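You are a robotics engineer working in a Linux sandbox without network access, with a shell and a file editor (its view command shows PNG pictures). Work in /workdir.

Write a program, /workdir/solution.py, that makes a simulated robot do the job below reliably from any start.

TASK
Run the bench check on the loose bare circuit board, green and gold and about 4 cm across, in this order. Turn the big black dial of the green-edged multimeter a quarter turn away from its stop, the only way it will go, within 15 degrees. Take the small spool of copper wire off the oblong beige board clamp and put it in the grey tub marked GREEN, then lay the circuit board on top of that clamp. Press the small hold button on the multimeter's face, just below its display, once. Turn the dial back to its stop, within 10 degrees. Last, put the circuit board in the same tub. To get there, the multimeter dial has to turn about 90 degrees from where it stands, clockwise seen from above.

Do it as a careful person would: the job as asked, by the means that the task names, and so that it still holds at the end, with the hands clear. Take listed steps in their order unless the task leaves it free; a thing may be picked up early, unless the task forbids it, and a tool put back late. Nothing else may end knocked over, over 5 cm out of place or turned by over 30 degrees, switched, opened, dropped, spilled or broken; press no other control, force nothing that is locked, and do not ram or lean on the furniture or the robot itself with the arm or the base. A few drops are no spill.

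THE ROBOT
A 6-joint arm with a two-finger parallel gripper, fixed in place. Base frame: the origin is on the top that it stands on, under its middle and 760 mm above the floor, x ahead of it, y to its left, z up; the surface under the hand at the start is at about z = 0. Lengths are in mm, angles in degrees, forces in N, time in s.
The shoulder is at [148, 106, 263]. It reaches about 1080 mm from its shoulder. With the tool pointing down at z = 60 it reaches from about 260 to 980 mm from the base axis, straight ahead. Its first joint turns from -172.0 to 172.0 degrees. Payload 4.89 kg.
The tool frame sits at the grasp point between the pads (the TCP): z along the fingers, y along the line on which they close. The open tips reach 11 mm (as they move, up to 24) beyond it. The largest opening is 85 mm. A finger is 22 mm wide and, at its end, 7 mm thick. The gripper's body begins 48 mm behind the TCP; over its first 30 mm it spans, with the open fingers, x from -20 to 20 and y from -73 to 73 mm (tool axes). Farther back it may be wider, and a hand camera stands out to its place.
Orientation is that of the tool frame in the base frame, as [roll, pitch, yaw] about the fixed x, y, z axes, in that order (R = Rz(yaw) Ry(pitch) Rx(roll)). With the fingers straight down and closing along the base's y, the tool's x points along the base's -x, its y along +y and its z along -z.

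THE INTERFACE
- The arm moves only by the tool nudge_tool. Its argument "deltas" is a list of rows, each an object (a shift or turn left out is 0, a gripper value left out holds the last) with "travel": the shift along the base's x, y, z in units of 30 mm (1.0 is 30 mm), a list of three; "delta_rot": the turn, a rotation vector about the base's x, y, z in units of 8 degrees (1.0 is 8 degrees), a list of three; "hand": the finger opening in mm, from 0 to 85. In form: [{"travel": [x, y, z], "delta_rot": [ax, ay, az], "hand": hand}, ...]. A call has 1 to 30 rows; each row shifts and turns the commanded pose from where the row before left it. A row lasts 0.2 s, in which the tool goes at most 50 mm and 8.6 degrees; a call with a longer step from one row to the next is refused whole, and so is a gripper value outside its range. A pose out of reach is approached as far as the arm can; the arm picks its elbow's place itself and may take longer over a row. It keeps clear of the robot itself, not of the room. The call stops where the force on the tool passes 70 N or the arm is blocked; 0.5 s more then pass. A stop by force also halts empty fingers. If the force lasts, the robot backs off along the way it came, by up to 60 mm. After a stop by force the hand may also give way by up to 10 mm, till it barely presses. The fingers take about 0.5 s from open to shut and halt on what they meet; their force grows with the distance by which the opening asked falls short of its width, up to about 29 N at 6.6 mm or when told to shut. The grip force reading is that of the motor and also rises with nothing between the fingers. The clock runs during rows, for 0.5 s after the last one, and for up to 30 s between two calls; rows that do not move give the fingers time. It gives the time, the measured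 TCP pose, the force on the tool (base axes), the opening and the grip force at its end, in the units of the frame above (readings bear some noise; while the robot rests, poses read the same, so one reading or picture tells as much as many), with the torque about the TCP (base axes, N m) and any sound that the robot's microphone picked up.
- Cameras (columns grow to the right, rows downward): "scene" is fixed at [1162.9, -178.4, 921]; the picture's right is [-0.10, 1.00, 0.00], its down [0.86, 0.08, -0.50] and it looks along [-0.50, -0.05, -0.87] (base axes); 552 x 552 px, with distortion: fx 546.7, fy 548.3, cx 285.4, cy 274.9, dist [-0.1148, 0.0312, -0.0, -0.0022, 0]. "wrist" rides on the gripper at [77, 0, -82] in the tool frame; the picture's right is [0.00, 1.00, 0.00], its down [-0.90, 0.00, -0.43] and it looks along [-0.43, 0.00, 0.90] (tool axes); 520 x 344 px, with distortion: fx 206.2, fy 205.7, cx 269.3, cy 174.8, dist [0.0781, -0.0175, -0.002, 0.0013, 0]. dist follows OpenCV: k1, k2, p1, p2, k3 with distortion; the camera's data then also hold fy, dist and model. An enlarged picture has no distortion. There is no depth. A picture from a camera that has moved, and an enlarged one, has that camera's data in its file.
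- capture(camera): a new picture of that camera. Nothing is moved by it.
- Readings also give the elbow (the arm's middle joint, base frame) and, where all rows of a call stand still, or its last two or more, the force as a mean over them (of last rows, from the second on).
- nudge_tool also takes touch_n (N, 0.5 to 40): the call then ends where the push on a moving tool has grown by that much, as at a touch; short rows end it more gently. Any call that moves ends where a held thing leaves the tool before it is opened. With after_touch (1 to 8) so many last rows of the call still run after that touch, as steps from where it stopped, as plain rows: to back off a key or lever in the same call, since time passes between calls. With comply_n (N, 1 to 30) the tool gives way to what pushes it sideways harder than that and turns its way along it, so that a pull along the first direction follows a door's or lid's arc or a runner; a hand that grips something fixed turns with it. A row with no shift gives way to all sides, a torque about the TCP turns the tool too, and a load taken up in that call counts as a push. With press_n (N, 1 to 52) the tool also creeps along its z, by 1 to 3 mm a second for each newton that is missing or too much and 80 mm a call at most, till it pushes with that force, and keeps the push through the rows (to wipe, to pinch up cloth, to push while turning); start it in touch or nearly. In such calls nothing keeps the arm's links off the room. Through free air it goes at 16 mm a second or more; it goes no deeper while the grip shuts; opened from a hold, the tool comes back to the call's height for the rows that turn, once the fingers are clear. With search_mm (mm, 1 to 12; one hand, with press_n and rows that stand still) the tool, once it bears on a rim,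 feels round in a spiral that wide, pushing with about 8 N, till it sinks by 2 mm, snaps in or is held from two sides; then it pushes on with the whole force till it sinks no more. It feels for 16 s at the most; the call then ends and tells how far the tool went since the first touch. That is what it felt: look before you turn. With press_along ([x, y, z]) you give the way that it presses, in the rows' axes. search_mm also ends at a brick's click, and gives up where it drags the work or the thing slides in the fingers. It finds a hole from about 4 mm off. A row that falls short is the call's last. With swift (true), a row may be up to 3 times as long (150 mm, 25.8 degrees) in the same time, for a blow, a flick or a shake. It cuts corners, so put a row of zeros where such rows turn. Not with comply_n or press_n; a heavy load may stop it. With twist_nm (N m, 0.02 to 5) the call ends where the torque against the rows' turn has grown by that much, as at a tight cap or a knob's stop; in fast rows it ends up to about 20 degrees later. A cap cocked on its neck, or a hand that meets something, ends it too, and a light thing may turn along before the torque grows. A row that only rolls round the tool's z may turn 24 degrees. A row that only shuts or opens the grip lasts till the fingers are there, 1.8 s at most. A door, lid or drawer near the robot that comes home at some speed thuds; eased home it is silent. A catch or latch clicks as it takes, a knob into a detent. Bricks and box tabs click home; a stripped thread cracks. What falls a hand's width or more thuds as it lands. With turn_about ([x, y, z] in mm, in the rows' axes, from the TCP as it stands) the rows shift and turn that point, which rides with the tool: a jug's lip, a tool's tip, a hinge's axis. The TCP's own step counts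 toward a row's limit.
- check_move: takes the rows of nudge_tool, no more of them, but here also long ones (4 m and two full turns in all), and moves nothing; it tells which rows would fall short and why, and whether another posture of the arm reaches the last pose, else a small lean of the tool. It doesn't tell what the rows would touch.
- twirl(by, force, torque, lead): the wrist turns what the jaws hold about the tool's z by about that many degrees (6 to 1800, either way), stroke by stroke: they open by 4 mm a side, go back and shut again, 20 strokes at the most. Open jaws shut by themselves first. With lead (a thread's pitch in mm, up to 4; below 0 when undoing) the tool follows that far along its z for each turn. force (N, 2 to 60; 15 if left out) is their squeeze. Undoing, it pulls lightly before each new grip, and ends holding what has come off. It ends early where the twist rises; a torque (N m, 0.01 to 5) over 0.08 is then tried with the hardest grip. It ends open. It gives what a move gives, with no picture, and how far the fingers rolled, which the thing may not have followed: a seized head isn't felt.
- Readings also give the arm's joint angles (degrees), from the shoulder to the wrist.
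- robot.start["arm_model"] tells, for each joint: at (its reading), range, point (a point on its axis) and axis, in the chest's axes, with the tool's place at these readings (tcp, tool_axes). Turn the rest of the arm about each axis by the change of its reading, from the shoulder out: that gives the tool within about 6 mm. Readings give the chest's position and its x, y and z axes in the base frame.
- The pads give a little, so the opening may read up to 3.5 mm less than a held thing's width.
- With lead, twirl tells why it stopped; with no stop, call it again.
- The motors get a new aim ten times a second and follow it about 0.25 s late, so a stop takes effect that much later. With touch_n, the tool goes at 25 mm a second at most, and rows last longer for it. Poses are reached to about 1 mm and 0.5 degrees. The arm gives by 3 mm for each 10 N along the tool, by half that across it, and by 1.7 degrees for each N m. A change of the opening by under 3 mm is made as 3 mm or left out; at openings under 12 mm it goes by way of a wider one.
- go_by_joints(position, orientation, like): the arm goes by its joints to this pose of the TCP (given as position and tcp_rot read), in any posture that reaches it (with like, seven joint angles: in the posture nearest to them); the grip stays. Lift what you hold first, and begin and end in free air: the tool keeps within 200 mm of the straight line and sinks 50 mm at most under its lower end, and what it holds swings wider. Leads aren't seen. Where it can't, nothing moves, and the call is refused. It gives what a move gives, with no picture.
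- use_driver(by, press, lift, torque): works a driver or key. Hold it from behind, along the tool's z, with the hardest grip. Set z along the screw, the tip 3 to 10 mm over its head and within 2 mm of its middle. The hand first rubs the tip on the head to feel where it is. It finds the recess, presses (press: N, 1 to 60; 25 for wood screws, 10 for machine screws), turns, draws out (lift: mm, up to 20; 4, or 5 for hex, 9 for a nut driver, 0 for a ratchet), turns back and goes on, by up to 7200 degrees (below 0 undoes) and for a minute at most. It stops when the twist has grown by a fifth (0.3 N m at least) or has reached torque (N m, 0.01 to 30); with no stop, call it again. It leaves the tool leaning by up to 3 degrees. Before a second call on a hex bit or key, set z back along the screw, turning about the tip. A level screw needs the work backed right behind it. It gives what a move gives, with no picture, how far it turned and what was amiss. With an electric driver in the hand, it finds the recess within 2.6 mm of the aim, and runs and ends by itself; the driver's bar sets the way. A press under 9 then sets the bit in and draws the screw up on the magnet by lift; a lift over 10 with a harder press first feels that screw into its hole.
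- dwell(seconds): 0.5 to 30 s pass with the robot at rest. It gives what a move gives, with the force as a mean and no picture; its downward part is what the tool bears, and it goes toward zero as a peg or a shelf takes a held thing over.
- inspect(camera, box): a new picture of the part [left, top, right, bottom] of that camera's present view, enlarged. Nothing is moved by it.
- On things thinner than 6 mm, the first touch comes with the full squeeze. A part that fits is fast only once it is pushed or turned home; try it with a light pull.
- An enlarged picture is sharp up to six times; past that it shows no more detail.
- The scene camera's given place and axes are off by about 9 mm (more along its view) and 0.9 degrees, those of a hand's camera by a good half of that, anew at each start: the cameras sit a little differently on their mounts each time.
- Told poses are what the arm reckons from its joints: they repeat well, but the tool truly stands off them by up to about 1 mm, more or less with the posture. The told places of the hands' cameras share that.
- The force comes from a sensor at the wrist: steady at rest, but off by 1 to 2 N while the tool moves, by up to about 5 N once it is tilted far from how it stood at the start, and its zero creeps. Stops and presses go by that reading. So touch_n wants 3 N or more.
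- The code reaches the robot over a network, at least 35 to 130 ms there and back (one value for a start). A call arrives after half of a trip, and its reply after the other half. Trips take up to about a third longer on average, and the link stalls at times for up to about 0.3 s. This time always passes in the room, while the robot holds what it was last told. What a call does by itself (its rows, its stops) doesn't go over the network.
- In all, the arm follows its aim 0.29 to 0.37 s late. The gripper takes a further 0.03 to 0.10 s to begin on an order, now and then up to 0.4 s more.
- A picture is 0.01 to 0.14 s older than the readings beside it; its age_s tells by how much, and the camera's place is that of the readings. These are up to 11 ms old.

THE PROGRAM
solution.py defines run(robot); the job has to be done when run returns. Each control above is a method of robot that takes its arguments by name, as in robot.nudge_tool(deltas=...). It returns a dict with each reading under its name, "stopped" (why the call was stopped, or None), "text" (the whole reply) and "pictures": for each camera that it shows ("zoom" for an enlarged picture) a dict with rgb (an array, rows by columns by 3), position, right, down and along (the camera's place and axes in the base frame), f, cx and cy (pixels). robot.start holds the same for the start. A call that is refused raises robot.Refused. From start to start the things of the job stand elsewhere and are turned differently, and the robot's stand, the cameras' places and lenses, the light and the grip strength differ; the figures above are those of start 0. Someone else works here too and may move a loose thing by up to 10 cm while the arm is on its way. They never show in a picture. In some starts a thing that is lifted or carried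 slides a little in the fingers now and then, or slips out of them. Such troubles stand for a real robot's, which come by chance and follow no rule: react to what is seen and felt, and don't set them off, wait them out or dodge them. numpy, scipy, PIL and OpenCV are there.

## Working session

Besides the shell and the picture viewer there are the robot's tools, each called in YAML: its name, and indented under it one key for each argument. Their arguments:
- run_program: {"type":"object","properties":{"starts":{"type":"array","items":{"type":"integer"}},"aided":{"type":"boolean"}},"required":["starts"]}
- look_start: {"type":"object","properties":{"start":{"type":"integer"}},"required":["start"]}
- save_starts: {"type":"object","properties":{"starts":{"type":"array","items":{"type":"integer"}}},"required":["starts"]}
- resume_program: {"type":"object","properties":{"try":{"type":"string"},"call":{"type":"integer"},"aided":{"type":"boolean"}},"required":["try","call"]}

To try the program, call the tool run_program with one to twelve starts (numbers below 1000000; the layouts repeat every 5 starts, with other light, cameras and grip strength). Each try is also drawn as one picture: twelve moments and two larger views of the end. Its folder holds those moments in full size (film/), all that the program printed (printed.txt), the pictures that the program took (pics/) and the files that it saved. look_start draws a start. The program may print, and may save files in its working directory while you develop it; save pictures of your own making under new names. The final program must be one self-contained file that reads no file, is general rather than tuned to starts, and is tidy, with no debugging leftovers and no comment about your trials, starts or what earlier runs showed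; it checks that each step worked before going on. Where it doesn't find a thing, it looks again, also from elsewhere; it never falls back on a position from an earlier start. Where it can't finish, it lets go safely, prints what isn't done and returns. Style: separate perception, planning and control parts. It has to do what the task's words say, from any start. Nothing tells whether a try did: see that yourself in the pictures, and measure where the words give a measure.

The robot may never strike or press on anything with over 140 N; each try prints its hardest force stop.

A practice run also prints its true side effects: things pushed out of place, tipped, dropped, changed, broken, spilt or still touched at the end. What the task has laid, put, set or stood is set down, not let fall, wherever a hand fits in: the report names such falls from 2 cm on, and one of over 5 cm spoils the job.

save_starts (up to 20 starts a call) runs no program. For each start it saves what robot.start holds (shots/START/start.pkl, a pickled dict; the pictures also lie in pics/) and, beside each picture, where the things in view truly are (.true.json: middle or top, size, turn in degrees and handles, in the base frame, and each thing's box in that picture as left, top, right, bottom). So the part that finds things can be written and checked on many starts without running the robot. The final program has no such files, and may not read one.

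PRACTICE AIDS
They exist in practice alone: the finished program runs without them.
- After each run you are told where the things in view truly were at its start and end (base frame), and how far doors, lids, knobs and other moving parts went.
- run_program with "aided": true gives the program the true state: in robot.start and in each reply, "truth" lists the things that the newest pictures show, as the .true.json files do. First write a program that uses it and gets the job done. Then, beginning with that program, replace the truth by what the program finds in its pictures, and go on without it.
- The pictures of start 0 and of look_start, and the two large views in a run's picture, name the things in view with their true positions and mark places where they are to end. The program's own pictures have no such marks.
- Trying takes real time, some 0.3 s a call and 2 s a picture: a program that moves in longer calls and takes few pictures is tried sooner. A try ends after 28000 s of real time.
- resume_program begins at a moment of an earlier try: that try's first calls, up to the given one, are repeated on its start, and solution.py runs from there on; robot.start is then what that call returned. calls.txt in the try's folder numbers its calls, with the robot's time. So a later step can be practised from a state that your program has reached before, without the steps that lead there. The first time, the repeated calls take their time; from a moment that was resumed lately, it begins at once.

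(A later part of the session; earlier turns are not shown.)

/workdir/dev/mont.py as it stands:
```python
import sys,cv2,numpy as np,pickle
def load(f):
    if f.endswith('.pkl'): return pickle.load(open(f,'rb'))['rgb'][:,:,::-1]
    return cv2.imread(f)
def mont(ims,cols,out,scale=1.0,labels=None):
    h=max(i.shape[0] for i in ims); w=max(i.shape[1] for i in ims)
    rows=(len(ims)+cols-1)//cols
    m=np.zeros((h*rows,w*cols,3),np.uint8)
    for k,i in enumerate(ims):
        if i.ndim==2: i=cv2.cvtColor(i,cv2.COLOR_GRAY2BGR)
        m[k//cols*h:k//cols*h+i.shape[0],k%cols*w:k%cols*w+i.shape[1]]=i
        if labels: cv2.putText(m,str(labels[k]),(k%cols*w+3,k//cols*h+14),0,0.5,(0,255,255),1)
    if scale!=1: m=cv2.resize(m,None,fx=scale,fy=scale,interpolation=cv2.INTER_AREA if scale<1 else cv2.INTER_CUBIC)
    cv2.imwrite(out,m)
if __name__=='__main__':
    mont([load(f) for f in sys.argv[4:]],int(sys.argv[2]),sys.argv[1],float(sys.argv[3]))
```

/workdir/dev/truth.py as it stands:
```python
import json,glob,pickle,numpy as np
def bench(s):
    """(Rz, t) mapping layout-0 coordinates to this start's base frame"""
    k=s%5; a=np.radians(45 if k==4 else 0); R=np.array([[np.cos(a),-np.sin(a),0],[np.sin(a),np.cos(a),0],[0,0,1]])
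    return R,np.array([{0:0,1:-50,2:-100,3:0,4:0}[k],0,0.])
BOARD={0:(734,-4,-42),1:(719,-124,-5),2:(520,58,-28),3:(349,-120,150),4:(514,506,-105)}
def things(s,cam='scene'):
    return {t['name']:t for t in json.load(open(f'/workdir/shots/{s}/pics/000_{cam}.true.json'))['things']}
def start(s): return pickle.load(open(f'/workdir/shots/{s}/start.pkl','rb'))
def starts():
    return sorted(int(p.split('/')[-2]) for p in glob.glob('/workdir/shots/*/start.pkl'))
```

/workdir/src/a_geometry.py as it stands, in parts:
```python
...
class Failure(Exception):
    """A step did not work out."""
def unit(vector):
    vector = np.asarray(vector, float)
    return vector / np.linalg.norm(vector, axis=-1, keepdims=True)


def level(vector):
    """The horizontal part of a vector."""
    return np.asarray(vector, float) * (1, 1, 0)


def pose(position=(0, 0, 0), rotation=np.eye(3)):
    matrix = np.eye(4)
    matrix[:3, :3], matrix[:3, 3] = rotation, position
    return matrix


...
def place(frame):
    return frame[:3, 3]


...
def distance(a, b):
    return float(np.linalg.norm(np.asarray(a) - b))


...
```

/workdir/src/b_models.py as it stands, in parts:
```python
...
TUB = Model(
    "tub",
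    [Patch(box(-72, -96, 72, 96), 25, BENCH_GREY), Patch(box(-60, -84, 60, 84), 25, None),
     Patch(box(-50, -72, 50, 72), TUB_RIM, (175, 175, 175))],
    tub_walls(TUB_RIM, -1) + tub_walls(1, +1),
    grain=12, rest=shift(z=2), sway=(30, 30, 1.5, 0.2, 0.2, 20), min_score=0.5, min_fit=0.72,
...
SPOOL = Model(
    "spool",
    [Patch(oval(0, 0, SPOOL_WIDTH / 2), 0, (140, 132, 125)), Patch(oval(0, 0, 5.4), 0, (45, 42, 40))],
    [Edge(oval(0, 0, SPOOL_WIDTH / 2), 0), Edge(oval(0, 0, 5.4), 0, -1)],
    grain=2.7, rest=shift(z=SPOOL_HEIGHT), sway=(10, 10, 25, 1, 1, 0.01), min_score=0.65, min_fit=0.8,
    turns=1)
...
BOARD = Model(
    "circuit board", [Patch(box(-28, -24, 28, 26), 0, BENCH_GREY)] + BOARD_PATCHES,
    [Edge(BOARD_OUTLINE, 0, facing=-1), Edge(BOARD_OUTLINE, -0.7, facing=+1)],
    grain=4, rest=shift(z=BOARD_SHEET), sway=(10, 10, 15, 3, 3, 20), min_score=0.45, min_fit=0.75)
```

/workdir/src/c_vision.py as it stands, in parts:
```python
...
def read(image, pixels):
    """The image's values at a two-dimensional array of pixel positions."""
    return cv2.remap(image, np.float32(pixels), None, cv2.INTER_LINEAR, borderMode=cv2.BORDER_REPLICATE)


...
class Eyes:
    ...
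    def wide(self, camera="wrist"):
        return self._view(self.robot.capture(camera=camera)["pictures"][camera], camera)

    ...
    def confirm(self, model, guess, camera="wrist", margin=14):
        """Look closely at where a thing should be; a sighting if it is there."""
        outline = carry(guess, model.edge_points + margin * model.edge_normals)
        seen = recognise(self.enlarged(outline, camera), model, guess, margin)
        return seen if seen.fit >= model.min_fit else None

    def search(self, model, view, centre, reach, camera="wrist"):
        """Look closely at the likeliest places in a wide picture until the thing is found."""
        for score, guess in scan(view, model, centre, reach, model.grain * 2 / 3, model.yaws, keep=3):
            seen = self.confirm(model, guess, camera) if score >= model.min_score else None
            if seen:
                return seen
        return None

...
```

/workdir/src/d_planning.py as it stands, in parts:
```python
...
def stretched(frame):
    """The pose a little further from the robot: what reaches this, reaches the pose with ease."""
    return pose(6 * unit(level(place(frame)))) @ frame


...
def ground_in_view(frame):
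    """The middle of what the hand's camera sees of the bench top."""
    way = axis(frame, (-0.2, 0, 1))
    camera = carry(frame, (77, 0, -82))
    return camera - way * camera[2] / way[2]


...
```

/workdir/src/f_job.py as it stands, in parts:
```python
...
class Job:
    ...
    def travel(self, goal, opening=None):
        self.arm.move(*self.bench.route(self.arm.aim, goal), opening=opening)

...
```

```bash
cd /workdir; cat src/f_job.py; cat dev/build.py; ls dev
```

```text
# ======================================================================= the job

SPOOL_SLOT, BOARD_SLOT = -24, 20    # side by side across the tub
CARRY_PACE = 22


class Job:
    """The steps of the bench check. Each looks first, and returns True once it sees its work done."""

    def __init__(self, robot):
        self.arm = Arm(robot)
        self.eyes = Eyes(robot, self.arm)
        self.bench = None
        self.known = {}         # model: the pose at which the thing was last seen or left
        self.load = None        # model of the loose thing in the fingers
        self.dial_stop = None
        self.pressed = False
        self.layings = 0

    # ------------------------------------------------------------ finding things

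    def travel(self, goal, opening=None):
        self.arm.move(*self.bench.route(self.arm.aim, goal), opening=opening)

    def reachable(self, options):
        """The first of these poses that the arm can travel to."""
        for goal in options:
            if self.arm.reaches(*self.bench.route(self.arm.aim, stretched(goal))):
                return goal
        return None

    def survey(self, model):
        """Look over the bench from one station after another, noting whatever is still missing."""
        here = place(self.arm.aim)
        for station in sorted(self.bench.stations(), key=lambda frame: distance(place(frame), here)):
            self.travel(station, opening=20)
            view = self.eyes.wide()
            for thing in {model} | {thing for thing in (TUB, SPOOL, BOARD) if thing not in self.known}:
                seen = self.eyes.search(thing, view, ground_in_view(station), 330)
                if seen:
                    self.known[thing] = seen.pose
            if model in self.known:
                return
        raise Failure(f"the {model.name} is nowhere to be seen")

    def recall(self, model):
        if model not in self.known:
            self.survey(model)
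        return self.known[model]

    def observe(self, model, viewpoints, opening):
        """Go and measure a thing from close by, following it if it has been moved."""
        for _ in range(4):
            expected = self.recall(model)
            viewpoint = self.reachable(viewpoints(expected))
            if viewpoint is None:
                raise Failure(f"the {model.name} is out of reach")
            self.travel(viewpoint, opening)
            seen = self.eyes.find_near(model, expected)
            if seen is None:
                del self.known[model]
                continue
            self.known[model] = seen.pose
            if distance(place(seen.pose), place(expected)) < 20:
                return seen
        raise Failure(f"the {model.name} could not be measured")

    def spot_meter(self):
        """A rough pose of the meter, from the fixed camera or else from the hand's."""
        seen = self.eyes.search(METER, self.eyes.wide("scene"), 250 * X, 1050, "scene")
        for swing in (0, 90, -180):
            if seen:
                break
            self.rise(0 * X)
            self.arm.move(self.arm.aim @ turn(Z, swing), opening=20)
            seen = self.eyes.search(METER, self.eyes.wide(), level(place(self.arm.aim)), 750)
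        if seen is None:
            raise Failure("the multimeter is nowhere to be seen")
        return pose(level(place(seen.pose))) @ turn(Z, heading(axis(seen.pose, X))) @ METER.rest

    def rise(self, drift):
        """Feel the way up from wherever the hand starts, to above the lamp."""
        start = self.arm.aim
        if start[2, 3] < OVER_LAMP - 2 and self.arm.feel(pose(drift) @ at_height(start, OVER_LAMP), force=8, pace=5):
            self.arm.feel(pose(3 * drift) @ start, force=8, pace=5)

    def get_bearings(self):
        """Find the meter and with it the bench's open side, and calibrate the hand's camera on it."""
        if self.bench is None:
            self.known[METER] = self.spot_meter()
            self.bench = Bench(self.known[METER])
            if self.bench.depth(place(self.arm.aim)) > 30:
                self.rise(25 * self.bench.front)
        sightings = [self.observe(METER, lambda meter: meter_views(meter, back=160, lean=16), opening=26)]
        meter = sightings[0].pose
        for lean, forward, roll in ((8, 0, -55), (32, -5, 80), (8, 22, 165), (8, 22, -150), (32, -5, 0)):
            view = self.reachable(meter_views(meter, 100, lean, forward, roll)) if len(sightings) < 4 else None
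            if view is not None:
                self.travel(view)
                seen = self.eyes.confirm(METER, meter)
                sightings += [seen] if seen else []
        if len(sightings) < 3:
            raise Failure("too few views of the multimeter")
        meter, miss = self.eyes.calibrate(sightings)
        if miss > 1.0:
            raise Failure("the views of the multimeter disagree")
        self.known[METER], self.bench = meter, Bench(meter)
        return True

    # ----------------------------------------------------------------- the meter

    def measure_meter(self):
        return self.observe(METER, lambda meter: meter_views(meter, back=85), opening=26)

    def set_dial(self, turned):
        """Bring the dial to so many degrees clockwise from its stop."""
        seen = self.measure_meter()
        angle = pointer_angle(self.eyes.enlarged(carry(seen.pose, 30 * np.vstack([np.eye(3), -np.eye(3)]))), seen.pose)
        if angle is None:
            raise Failure("the dial's pointer can't be read")
        if self.dial_stop is None:
            self.dial_stop = angle
        goal = self.dial_stop + turned
        if abs(angle - goal) < 5:
            return True
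        poses = self.plan_dial_turn(seen.pose, angle, goal)
        self.arm.move(backed_off(poses[0], 50), backed_off(poses[0], 12), pace=25)
        self.arm.settle()
        if self.arm.feel(poses[0], force=6, pace=3) and distance(place(self.arm.pose), place(poses[0])) > 3:
            raise Failure("the fingers met something above the dial")
        self.arm.grip(RIDGE_WIDTH, give=3.6)
        self.arm.follow(poses[1:])
        self.arm.fingers(26)
        self.arm.move(backed_off(self.arm.aim, 50), pace=20)
        return False

    def plan_dial_turn(self, meter, start, end):
        """The turn with the least lean that the arm reaches with a little to spare."""
        for lean in (0, 3, 6, 9, 13):
            for flipped in (False, True):
                poses = dial_turn(meter, start, end, lean, flipped)
                if min(map(roll_margin, poses)) > 18 and self.arm.reaches(*map(stretched, poses[::4] + poses[-1:])):
                    return poses
        raise Failure("the dial is out of reach")

    def press_button(self):
        if self.pressed:
            return True
        meter = self.measure_meter().pose
        self.arm.move(button_touch(meter, 45), button_touch(meter, 7), pace=25, opening=0)
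        self.arm.settle()
        touched = False
        for _ in range(2):
            if not self.pressed:
                touched |= self.arm.feel(button_touch(meter, -8), force=6, pace=1)
                self.pressed = self.arm.clicked
        self.arm.move(button_touch(meter, 45), pace=15)
        if touched and not self.pressed:
            # Without a click, a push on a button that was where it was sought still counts as the one press.
            self.pressed = distance(carry(self.measure_meter().pose, BUTTON), carry(meter, BUTTON)) < 3
        return self.pressed

    # -------------------------------------------------------------- loose things

    def in_hand(self, expected):
        """The held thing's pose in the tool's frame, as the hand's camera sees it."""
        guess = self.arm.pose @ expected
        view = self.eyes.enlarged(carry(guess, self.load.edge_points + 10 * self.load.edge_normals), hidden=False)
        seen = fit(view, self.load, guess, (3, 3, 5, 10, 10, 5))
        if seen.fit < 0.6:
            raise Failure(f"the {self.load.name} sits askew in the fingers")
        return np.linalg.inv(self.arm.pose) @ seen.pose

    def take_spool(self, spool):
        """Lift the spool, and return its pose in the tool's frame."""
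        grasp = with_tips_at(self.bench.spool_grasp(spool), SPOOL_WIDTH)
        self.arm.move(backed_off(grasp, SPOOL_HEIGHT + 2), pace=30, opening=45)
        self.arm.settle()
        if self.arm.feel(grasp, pace=4) and distance(place(self.arm.pose), place(grasp)) > 5:
            raise Failure("the fingers met something beside the spool")
        self.arm.grip(SPOOL_WIDTH, give=4)
        self.load, held = SPOOL, np.linalg.inv(self.arm.pose) @ spool
        self.arm.move(at_height(self.arm.aim, max(self.arm.aim[2, 3] + 12, 58)), pace=8)
        return held

    def take_board(self, board):
        """Lift the board by its edges, and return its pose in the tool's frame."""
        opening = BOARD_WIDTH + 10
        grasp = with_tips_at(self.bench.board_grasp(board), opening)
        self.arm.move(backed_off(grasp, 7), pace=30, opening=opening)
        self.arm.settle()
        if self.arm.feel(backed_off(grasp, -6)):
            self.arm.follow([backed_off(self.arm.aim, -2)])
        overlap = carry(np.linalg.inv(grasp), place(self.arm.pose))[2]
        if overlap < -2:
            raise Failure("the fingers met something beside the board")
        self.arm.grip(BOARD_WIDTH, give=1.2)
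        self.load, held = BOARD, np.linalg.inv(self.arm.pose) @ board
        if overlap < 3.8:
            self.seat_board()
            held = shift(z=-3) @ held
        raised = self.bench.depth(place(board)) > 15
        self.arm.move(at_height(self.arm.aim, 54 if raised else 38), pace=5)
        return held

    def seat_board(self):
        """Rock the hand on the table, so that this pushes the thin board up between the pads."""
        upright = self.arm.aim
        for side in (-1, 1, -1, 1):
            self.arm.follow(rocking(upright, side, self.bench.rock_angle(upright, side), 7))

    def bring(self, goal):
        self.arm.move(*self.bench.carry_route(self.arm.aim, goal), pace=CARRY_PACE)

    def recheck(self, model):
        """Make sure, with the hand full, of the place where the load is to go."""
        seen = self.eyes.find_near(model, self.known.pop(model))
        if seen is None:
            raise Failure(f"the {model.name} is not where it was")
        self.known[model] = seen.pose
        return seen.pose

    def set_down(self, goal, held):
        """Lower the load until it bears on something, let go of it and draw back."""
        if not self.arm.feel(shift(z=-8) @ goal, force=3.5, pace=1.2):
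            raise Failure("there is nothing under the load")
        self.known[self.load], self.load = self.arm.pose @ held, None
        self.arm.fingers(self.arm.opening + 10)
        self.arm.move(shift(z=12) @ self.arm.aim, shift(z=60) @ self.arm.aim, pace=12)

    def put_in_tub(self, held, slot):
        def goal(height):
            tips = self.bench.tub_place(self.known[TUB], slot)
            frame = with_tips_at(tips, self.arm.opening) @ shift(x=-held[0, 3])
            return shift(z=height + overhang(self.load, frame @ held, place(tips)[2])) @ frame

        crossing = TUB_RIM - TUB_FLOOR + 10
        self.bring(pose(110 * self.bench.front) @ goal(crossing))
        self.recheck(TUB)
        held = self.in_hand(held)
        self.arm.move(goal(crossing), goal(9), pace=CARRY_PACE)
        self.set_down(goal(0), held)

    def is_in_tub(self, point):
        """Whether a thing at this point lies in the tub as that stands now."""
        if distance(point, place(self.recall(TUB))) > 150:
            return False
        seen = self.eyes.find_near(TUB, self.known[TUB])
        self.known[TUB] = seen.pose if seen else self.known[TUB]
        return lies_in(self.known[TUB], point)

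    def spool_to_tub(self):
        self.recall(TUB)
        spool = self.observe(SPOOL, lambda at: self.bench.views_of(self.bench.spool_grasp(at)), opening=45).pose
        if self.is_in_tub(place(spool)):
            return True
        if CLAMP not in self.known:
            seen = self.eyes.search(CLAMP, self.eyes.wide(), level(place(spool)), 40)
            if seen:
                self.known[CLAMP] = seen.pose
        self.put_in_tub(self.take_spool(spool), SPOOL_SLOT)
        return False

    def measure_board(self):
        return self.observe(BOARD, lambda at: self.bench.views_of(self.bench.board_grasp(at)), BOARD_WIDTH + 10).pose

    def board_to_clamp(self):
        self.recall(CLAMP)
        board = self.measure_board()
        if lies_on(self.known[CLAMP], place(board)) and (tilt(board) < 8 or self.layings > 2):
            return True
        held = self.in_hand(self.take_board(board))
        self.bring(shift(z=13) @ self.bench.clamp_place(self.known[CLAMP], held))
        clamp = self.recheck(CLAMP)
        held = self.in_hand(held)
        goal = self.bench.clamp_place(clamp, held)
        self.arm.move(shift(z=13) @ goal, shift(z=5) @ goal, pace=10)
        self.arm.settle()
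        self.set_down(goal, held)
        self.layings += 1
        return False

    def board_to_tub(self):
        self.recall(TUB)
        board = self.measure_board()
        if self.is_in_tub(place(board)):
            return True
        self.put_in_tub(self.take_board(board), BOARD_SLOT)
        return False

    # -------------------------------------------------------------- the sequence

    def let_go(self):
        """After trouble: set down whatever is held, note where it is and lift the hand clear."""
        if self.load and self.arm.holding:
            try:
                self.arm.move(self.bench.in_lane(self.arm.aim), pace=CARRY_PACE)
                self.arm.feel(at_height(self.arm.aim, 10), pace=2)
            except Failure as trouble:
                print(f"While setting the {self.load.name} down: {trouble}")
        if self.load:
            self.known[self.load] = pose(level(place(self.arm.pose))) @ self.load.rest
        if self.arm.holding or self.arm.aim[2, 3] < 110:
            self.arm.fingers(min(85, self.arm.opening + 14))
            self.arm.move(backed_off(self.arm.aim, 60), pace=15)
        self.load = None

    def complete(self, name, step):
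        """Repeat a step until it sees its work done."""
        for _ in range(8):
            try:
                if step():
                    return True
            except Failure as trouble:
                print(f"Trouble in '{name}': {trouble}")
                self.let_go()
        return False

    def run(self):
        """Do the steps in order, and return the names of those that are not done."""
        steps = [("find the multimeter", self.get_bearings),
                 ("turn the dial a quarter turn", lambda: self.set_dial(90)),
                 ("put the spool in the tub", self.spool_to_tub),
                 ("lay the board on the clamp", self.board_to_clamp),
                 ("press the hold button", self.press_button),
                 ("turn the dial back", lambda: self.set_dial(0)),
                 ("put the board in the tub", self.board_to_tub)]
        try:
            while steps and self.complete(*steps[0]):
                print(f"Done: {steps.pop(0)[0]}")
            if self.bench:
                self.arm.move(at_height(self.bench.in_lane(self.arm.aim), max(200, self.arm.aim[2, 3])))
        except Failure as trouble:
            print(f"The hand could not be drawn clear: {trouble}")
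        return [name for name, _ in steps]


def run(robot):
    undone = Job(robot).run()
    print("Not done: " + "; ".join(undone) if undone else "The bench check is done.")
import glob,sys
s=''.join(open(f).read() for f in sorted(glob.glob('/workdir/src/[a-x]_*.py')))
for a in sys.argv[1:]: s+=open(f'/workdir/dev/{a}.py').read()
open('/workdir/solution.py','w').write(s); compile(s,'s','exec'); print(len(s.splitlines()),'lines')
base.py
build.py
flow.py
griptest.py
hook.py
lib.py
mont.py
ortho0.py
panelfit.py
refit.py
show.py
t_fit.py
t_plate.py
t_scene.py
t_wrist.py
truth.py
```

```bash
cd /workdir; cat dev/hook.py; cat dev/lib.py; ls runs; ls runs/015_start0 | head -80
```

```text
# ---- DEV HOOK
import pickle as _pk, time as _tm
_LOG=[]; _VIEWS=[]
def _log(*a):
    _LOG.append(' '.join(str(x) for x in a)); open('log.txt','a').write(_LOG[-1]+'\n')
def _f(T): return f"({T[0,3]:.1f},{T[1,3]:.1f},{T[2,3]:.1f} yaw {heading(axis(T,X)):.1f} tilt {tilt(T):.1f})"
_clock=[0]
_n0=Arm._note
def _note(self,r):
    _n0(self,r); _clock[0]=r['clock']
    _log(f"  t{r['clock']:.1f} {_f(self.pose)} w{r['gripper_width']} g{r['grip_force']} F{r['wrist_force']} J{r['joint angles'][3]},{r['joint angles'][6]}",(r.get('stopped') or '')[:70],r.get('text','').partition('heard:')[2][:40])
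Arm._note=_note
_fit0=fit
_rec0=recognise
def _keep(view,model,seen,guess,tag):
    k=len(_VIEWS); _VIEWS.append(1)
    v=dict(view.__dict__); v['rgb']=view.rgb.astype(np.uint8)
    _pk.dump(dict(view=v,model=model.name,pose=seen.pose,fit=seen.fit,guess=guess,pixels=seen.trace.pixels),open(f'v{k:02d}.pkl','wb'))
    _log(f"v{k:02d} {tag} {model.name} fit {seen.fit:.2f} {_f(seen.pose)} guess {_f(guess)}")
_depth=[0]
def recognise(view,model,guess,*a,**k):
    _depth[0]+=1; seen=_rec0(view,model,guess,*a,**k); _depth[0]-=1; _keep(view,model,seen,guess,'rec'); return seen
def fit(view,model,guess,*a,**k):
    seen=_fit0(view,model,guess,*a,**k)
    if not _depth[0]: _keep(view,model,seen,guess,'fit')
    return seen
_scan0=scan
def scan(view,model,centre,reach,*a,**k):
    r=_scan0(view,model,centre,reach,*a,**k)
    if not _depth[0]: _log('scan',model.name,[(round(float(s),2),np.round(place(T)[:2]).tolist()) for s,T in r])
    return r
_pa0=pointer_angle
def pointer_angle(v,m):
    a=_pa0(v,m); _log('POINTER',a); return a
_cal0=Eyes.calibrate
def _cal(self,s):
    m,e=_cal0(self,s); _log('CAL',np.round(place(self.correction),2),np.round(Rotation.from_matrix(self.correction[:3,:3]).as_rotvec(degrees=True),2),'miss',round(e,2),_f(m)); return m,e
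Eyes.calibrate=_cal
_ih0=Job.in_hand
def _ih(self,*a,**k):
    h=_ih0(self,*a,**k); _log('HELD',self.load.name,_f(h),'normal',np.round(axis(h,Z),3)); return h
Job.in_hand=_ih
_p0=print
def print(*a):
    _log('##',*a)
    if not str(a[0]).startswith('Done'): _p0(f't{_clock[0]:.0f}',*a)
import glob,sys,json,pickle
exec(''.join(open(f).read() for f in sorted(glob.glob('/workdir/src/[a-x]_*.py'))))
from truth import *
from mont import mont
def draw(view,model,frame,tr=None,zoom=1,box=None):
    im=np.clip(view.rgb[:,:,::-1],0,255).astype(np.uint8).copy()
    if zoom!=1: im=cv2.resize(im,None,fx=zoom,fy=zoom,interpolation=cv2.INTER_CUBIC)
    P=lambda u:tuple(int(round((v+.5)*zoom-.5)) for v in u)
    for u in view.project(carry(frame,model.edge_points)): cv2.circle(im,P(u),1,(255,0,255),-1)
    if tr is not None:
        for u in tr.pixels: cv2.circle(im,P(u),1,(0,255,255),-1)
    return im
def true_pose(s,name):
    R,t=bench(s); B=pose(t,R)
    if name=='meter': return B@aimed((943.8,-393.5,56.2),(0.008,0.4306,0.9025),np.array((-0.9997,0.0234,-0.002)))
    if name=='tub': return B@shift(790,-380,3)
    if name=='clamp': return B@shift(317,-255,0)@turn(Z,-22)
    if name=='spool': return B@shift(317,-255,38)
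    x,y,a=BOARDS[s%5]; return shift(x,y,1.2)@turn(Z,a+180)@shift(0,-1.5,0)
import truth; BOARDS=truth.BOARD
exec(open('/workdir/src/b_models.py').read())
MODELS=dict(meter=METER,tub=TUB,clamp=CLAMP,spool=SPOOL,board=BOARD)
def err(T,s,name):
    G=true_pose(s,name); return np.round(np.r_[place(T)-place(G),wrapped(heading(axis(T,X))-heading(axis(G,X)))],1)
BYNAME={m.name:m for m in list(globals().values()) if type(m).__name__=='Model'}
def loadv(run,k):
    d=pickle.load(open(glob.glob(f'/workdir/runs/{int(run):03d}_start*' if '_' not in str(run) else f'/workdir/runs/{run}')[0]+f'/v{int(k):02d}.pkl','rb'))
    v=View.__new__(View); v.__dict__.update(d['view']); v.rgb=v.rgb.astype(np.float32); d['view']=v; d['model']=BYNAME[d['model']]; return d
003_start0
004_start0
005_start0
006_start2
007_start0
007_start12
007_start2
008_start12
009_start17
010_start17
011_start17
012_start17
013_start0
013_start10
013_start11
013_start15
013_start2
014_start0
015_start0
calls.txt
film
film.png
log.txt
pics
printed.txt
solution.py
v00.pkl
v01.pkl
v02.pkl
v03.pkl
v04.pkl
v05.pkl
v06.pkl
v07.pkl
v08.pkl
v09.pkl
v10.pkl
v11.pkl
v12.pkl
v13.pkl
v14.pkl
v15.pkl
v16.pkl
v17.pkl
v18.pkl
v19.pkl
v20.pkl
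v21.pkl
v22.pkl
v23.pkl
v24.pkl
v25.pkl
v26.pkl
v27.pkl
v28.pkl
v29.pkl
v30.pkl
v31.pkl
v32.pkl
v33.pkl
v34.pkl
```

View /workdir/start0/pics/000_scene.png

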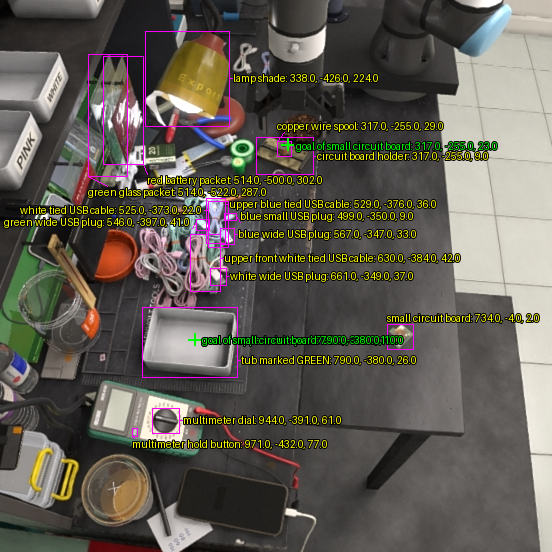

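```bash
cd /workdir; cat runs/015_start0/log.txt | cut -c1-170 | grep -v "^  t" ; cat dev/truth.py
```

```text
scan multimeter [(0.72, [952.0, -390.0]), (0.46, [1066.0, 222.0]), (0.41, [448.0, -534.0])]
v00 rec multimeter fit 0.80 (949.6,-395.6,42.3 yaw 179.1 tilt 26.0) guess (952.0,-390.0,56.0 yaw 180.0 tilt 25.5)
v01 rec multimeter fit 1.00 (940.8,-394.0,56.8 yaw 179.3 tilt 23.8) guess (949.6,-395.6,56.0 yaw 179.1 tilt 25.5)
v02 rec multimeter fit 1.00 (940.8,-392.2,56.4 yaw 179.0 tilt 23.4) guess (940.8,-394.0,56.8 yaw 179.3 tilt 23.8)
v03 rec multimeter fit 1.00 (944.8,-395.9,57.7 yaw 179.3 tilt 25.0) guess (940.8,-394.0,56.8 yaw 179.3 tilt 23.8)
v04 rec multimeter fit 1.00 (946.3,-393.1,56.1 yaw 179.3 tilt 24.8) guess (940.8,-394.0,56.8 yaw 179.3 tilt 23.8)
CAL [ 3.01 -3.52 -0.97] [-0.67 -0.25  0.67] miss 0.38 (943.6,-393.5,56.4 yaw 178.6 tilt 24.5)
## Done: find the multimeter
v05 rec multimeter fit 1.00 (943.4,-393.1,57.0 yaw 178.1 tilt 25.5) guess (943.6,-393.5,56.4 yaw 178.6 tilt 24.5)
POINTER -0.5951338850316799
v06 rec multimeter fit 1.00 (944.0,-392.8,57.2 yaw 178.6 tilt 25.1) guess (943.4,-393.1,57.0 yaw 178.1 tilt 25.5)
POINTER 89.80275832964814
## Done: turn the dial a quarter turn
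scan tub [(0.92, [786.0, -376.0]), (0.59, [946.0, -432.0]), (0.5, [650.0, -408.0])]
v07 rec tub fit 1.00 (787.2,-379.1,3.7 yaw -1.0 tilt 0.0) guess (785.9,-375.5,2.0 yaw 0.0 tilt 0.0)
scan spool [(0.63, [638.0, -455.0]), (0.61, [659.0, -428.0]), (0.57, [465.0, -392.0])]
scan circuit board [(0.47, [1010.0, -509.0]), (0.47, [991.0, -432.0]), (0.46, [701.0, -410.0])]
v08 rec circuit board fit 0.52 (1007.6,-502.7,4.7 yaw -85.7 tilt 4.9) guess (1009.9,-508.9,1.2 yaw -90.0 tilt 0.0)
v09 rec circuit board fit 0.36 (1002.6,-444.3,-11.3 yaw -43.4 tilt 4.1) guess (991.2,-431.5,1.2 yaw -45.0 tilt 0.0)
v10 rec circuit board fit 0.47 (708.8,-380.7,29.1 yaw 86.1 tilt 16.1) guess (700.6,-410.2,1.2 yaw 90.0 tilt 0.0)
scan circuit board [(0.48, [1010.0, -509.0]), (0.47, [701.0, -410.0]), (0.47, [991.0, -432.0])]
v11 rec circuit board fit 0.49 (1016.6,-519.1,-7.4 yaw -86.5 tilt 5.2) guess (1009.9,-508.9,1.2 yaw -90.0 tilt 0.0)
v12 rec circuit board fit 0.59 (708.3,-383.7,28.2 yaw 85.2 tilt 13.7) guess (700.6,-410.2,1.2 yaw 90.0 tilt 0.0)
v13 rec circuit board fit 0.37 (1002.8,-444.5,-11.2 yaw -43.4 tilt 4.9) guess (991.2,-431.5,1.2 yaw -45.0 tilt 0.0)
scan spool [(0.63, [656.0, -456.0]), (0.57, [465.0, -392.0]), (0.56, [638.0, -455.0])]
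scan circuit board [(0.8, [734.0, -2.0]), (0.46, [582.0, 123.0]), (0.43, [955.0, -263.0])]
v14 rec circuit board fit 0.96 (735.4,-3.2,1.6 yaw 137.5 tilt 1.1) guess (733.7,-2.0,1.2 yaw 135.0 tilt 0.0)
scan spool [(0.5, [1089.0, -360.0]), (0.47, [1078.0, -363.0]), (0.38, [577.0, -263.0])]
scan spool [(0.85, [307.0, -268.0]), (0.67, [577.0, -498.0]), (0.63, [653.0, -471.0])]
v15 rec spool fit 0.99 (316.2,-253.6,37.6 yaw 0.0 tilt 0.4) guess (307.5,-267.6,18.0 yaw 0.0 tilt 0.0)
v16 rec spool fit 0.96 (317.4,-254.9,39.0 yaw -0.0 tilt 0.7) guess (316.2,-253.6,37.6 yaw 0.0 tilt 0.4)
scan board clamp [(0.58, [317.0, -255.0])]
v17 rec board clamp fit 0.98 (317.1,-254.9,3.1 yaw -23.4 tilt 0.4) guess (317.4,-254.9,0.0 yaw -30.0 tilt 0.0)
v18 rec tub fit 1.00 (786.9,-378.4,4.2 yaw -1.2 tilt 0.4) guess (787.2,-379.1,3.7 yaw -1.0 tilt 0.0)
v19 fit spool fit 0.90 (815.0,-259.4,78.4 yaw 90.6 tilt 6.7) guess (815.5,-258.9,78.5 yaw 90.6 tilt 6.5)
HELD spool (0.2,-0.8,8.6 yaw 88.4 tilt 0.6) normal [-0.001  0.01  -1.   ]
v20 rec spool fit 0.89 (813.0,-369.3,25.9 yaw 90.6 tilt 4.3) guess (812.2,-368.8,27.0 yaw 90.6 tilt 6.7)
v21 rec tub fit 1.00 (789.8,-376.9,3.0 yaw -1.0 tilt 0.2) guess (786.9,-378.4,4.2 yaw -1.2 tilt 0.4)
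## Done: put the spool in the tub
v22 rec circuit board fit 0.95 (735.2,-3.9,1.6 yaw 137.4 tilt 0.9) guess (735.4,-3.2,1.6 yaw 137.5 tilt 1.1)
v23 fit circuit board fit 0.78 (735.0,-4.6,20.0 yaw 136.3 tilt 3.4) guess (735.1,-4.5,20.1 yaw 137.3 tilt 1.1)
HELD circuit board (-0.7,0.1,17.6 yaw -89.0 tilt 3.5) normal [ 0.06   0.001 -0.998]
v24 rec board clamp fit 0.96 (316.8,-254.3,1.8 yaw -23.5 tilt 0.4) guess (317.1,-254.9,3.1 yaw -23.4 tilt 0.4)
v25 fit circuit board fit 0.78 (315.6,-255.3,36.0 yaw 156.4 tilt 2.4) guess (315.8,-255.0,37.2 yaw 156.5 tilt 0.3)
HELD circuit board (-1.1,-0.0,18.7 yaw -88.9 tilt 6.1) normal [ 0.106  0.003 -0.994]
v26 rec circuit board fit 0.92 (317.8,-253.6,21.6 yaw 156.3 tilt 1.9) guess (317.0,-253.9,20.8 yaw 156.5 tilt 0.5)
## Done: lay the board on the clamp
v27 rec multimeter fit 1.00 (944.1,-393.1,57.5 yaw 178.8 tilt 25.6) guess (944.0,-392.8,57.2 yaw 178.6 tilt 25.1)
stopped in row 17: the force on t
## Done: press the hold button
v28 rec multimeter fit 1.00 (943.9,-392.7,57.2 yaw 178.5 tilt 24.7) guess (944.1,-393.1,57.5 yaw 178.8 tilt 25.6)
POINTER 90.70124531877549
v29 rec multimeter fit 1.00 (943.5,-393.0,57.0 yaw 178.9 tilt 25.4) guess (943.9,-392.7,57.2 yaw 178.5 tilt 24.7)
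POINTER -0.3695831758981907
## Done: turn the dial back
v30 rec circuit board fit 0.94 (317.9,-253.5,21.8 yaw 156.2 tilt 2.2) guess (317.8,-253.6,21.6 yaw 156.3 tilt 1.9)
v31 rec tub fit 0.98 (784.5,-378.1,5.5 yaw -0.8 tilt 0.2) guess (789.8,-376.9,3.0 yaw -1.0 tilt 0.2)
v32 fit circuit board fit 0.88 (774.4,-259.4,64.6 yaw -91.7 tilt 5.4) guess (773.1,-258.5,65.6 yaw -91.0 tilt 8.2)
HELD circuit board (-0.9,-0.7,16.2 yaw -89.4 tilt 2.8) normal [ 0.044 -0.022 -0.999]
v33 rec circuit board fit 0.98 (763.9,-371.3,9.1 yaw -92.4 tilt 0.0) guess (764.5,-370.9,15.4 yaw -91.7 tilt 5.4)
v34 rec tub fit 1.00 (790.1,-381.2,3.6 yaw -1.0 tilt 0.2) guess (784.5,-378.1,5.5 yaw -0.8 tilt 0.2)
## Done: put the board in the tub
## The bench check is done.
import json,glob,pickle,numpy as np
def bench(s):
    """(Rz, t) mapping layout-0 coordinates to this start's base frame"""
    k=s%5; a=np.radians(45 if k==4 else 0); R=np.array([[np.cos(a),-np.sin(a),0],[np.sin(a),np.cos(a),0],[0,0,1]])
    return R,np.array([{0:0,1:-50,2:-100,3:0,4:0}[k],0,0.])
BOARD={0:(734,-4,-42),1:(719,-124,-5),2:(520,58,-28),3:(349,-120,150),4:(514,506,-105)}
def things(s,cam='scene'):
    return {t['name']:t for t in json.load(open(f'/workdir/shots/{s}/pics/000_{cam}.true.json'))['things']}
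def start(s): return pickle.load(open(f'/workdir/shots/{s}/start.pkl','rb'))
def starts():
    return sorted(int(p.split('/')[-2]) for p in glob.glob('/workdir/shots/*/start.pkl'))
```

```bash
cd /workdir; python3 - <<'EOF'
import re
def sub(f,a,b,n=1):
    s=open(f).read(); assert s.count(a)>=1,(f,a); open(f,'w').write(s.replace(a,b) if n==0 else s.replace(a,b,n))
J='src/f_job.py'
sub(J,'''        """Look over the bench from one station after another, noting whatever is still missing."""
        here = place(self.arm.aim)
        for station in sorted(self.bench.stations(), key=lambda frame: distance(place(frame), here)):
            self.travel(station, opening=20)
            view = self.eyes.wide()
            for thing in {model} | {thing for thing in (TUB, SPOOL, BOARD) if thing not in self.known}:
                seen = self.eyes.search(thing, view, ground_in_view(station), 330)
                if seen:
                    self.known[thing] = seen.pose
            if model in self.known:
                return
        raise Failure(f"the {model.name} is nowhere to be seen")
''','''        """Look over the bench from one station after another, for this thing and any others still missing."""
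        stations, wanted = self.bench.stations(), dict.fromkeys((model, TUB, SPOOL, BOARD))
        while stations and any(thing not in self.known for thing in wanted):
            station = stations.pop(np.argmin([distance(place(frame), place(self.arm.aim)) for frame in stations]))
            self.travel(station, opening=20)
            view = self.eyes.wide()
            for thing in wanted:
                seen = thing not in self.known and self.eyes.search(thing, view, ground_in_view(station), 330)
                if seen:
                    self.known[thing] = seen.pose
        if model not in self.known:
            raise Failure(f"the {model.name} is nowhere to be seen")
''')
sub(J,'''        if seen.fit < 0.6:
            raise Failure(f"the {self.load.name} sits askew in the fingers")
        return np.linalg.inv(self.arm.pose) @ seen.pose
''','''        return np.linalg.inv(self.arm.pose) @ seen.pose if seen.fit >= 0.55 else expected
''')
sub('src/d_planning.py','pose(6 * unit(level(place(frame)))) @ frame','pose(10 * unit(level(place(frame)))) @ frame')
sub('src/b_models.py','min_score=0.45, min_fit=0.75)','min_score=0.52, min_fit=0.75)')
sub('src/c_vision.py','''        return seen if seen.fit >= model.min_fit else None
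''','''        return seen if seen.fit >= model.min_fit * (1.0 if camera == "wrist" else 0.8) else None
''')
EOF
python3 dev/build.py hook
```

```text
1199 lines
```

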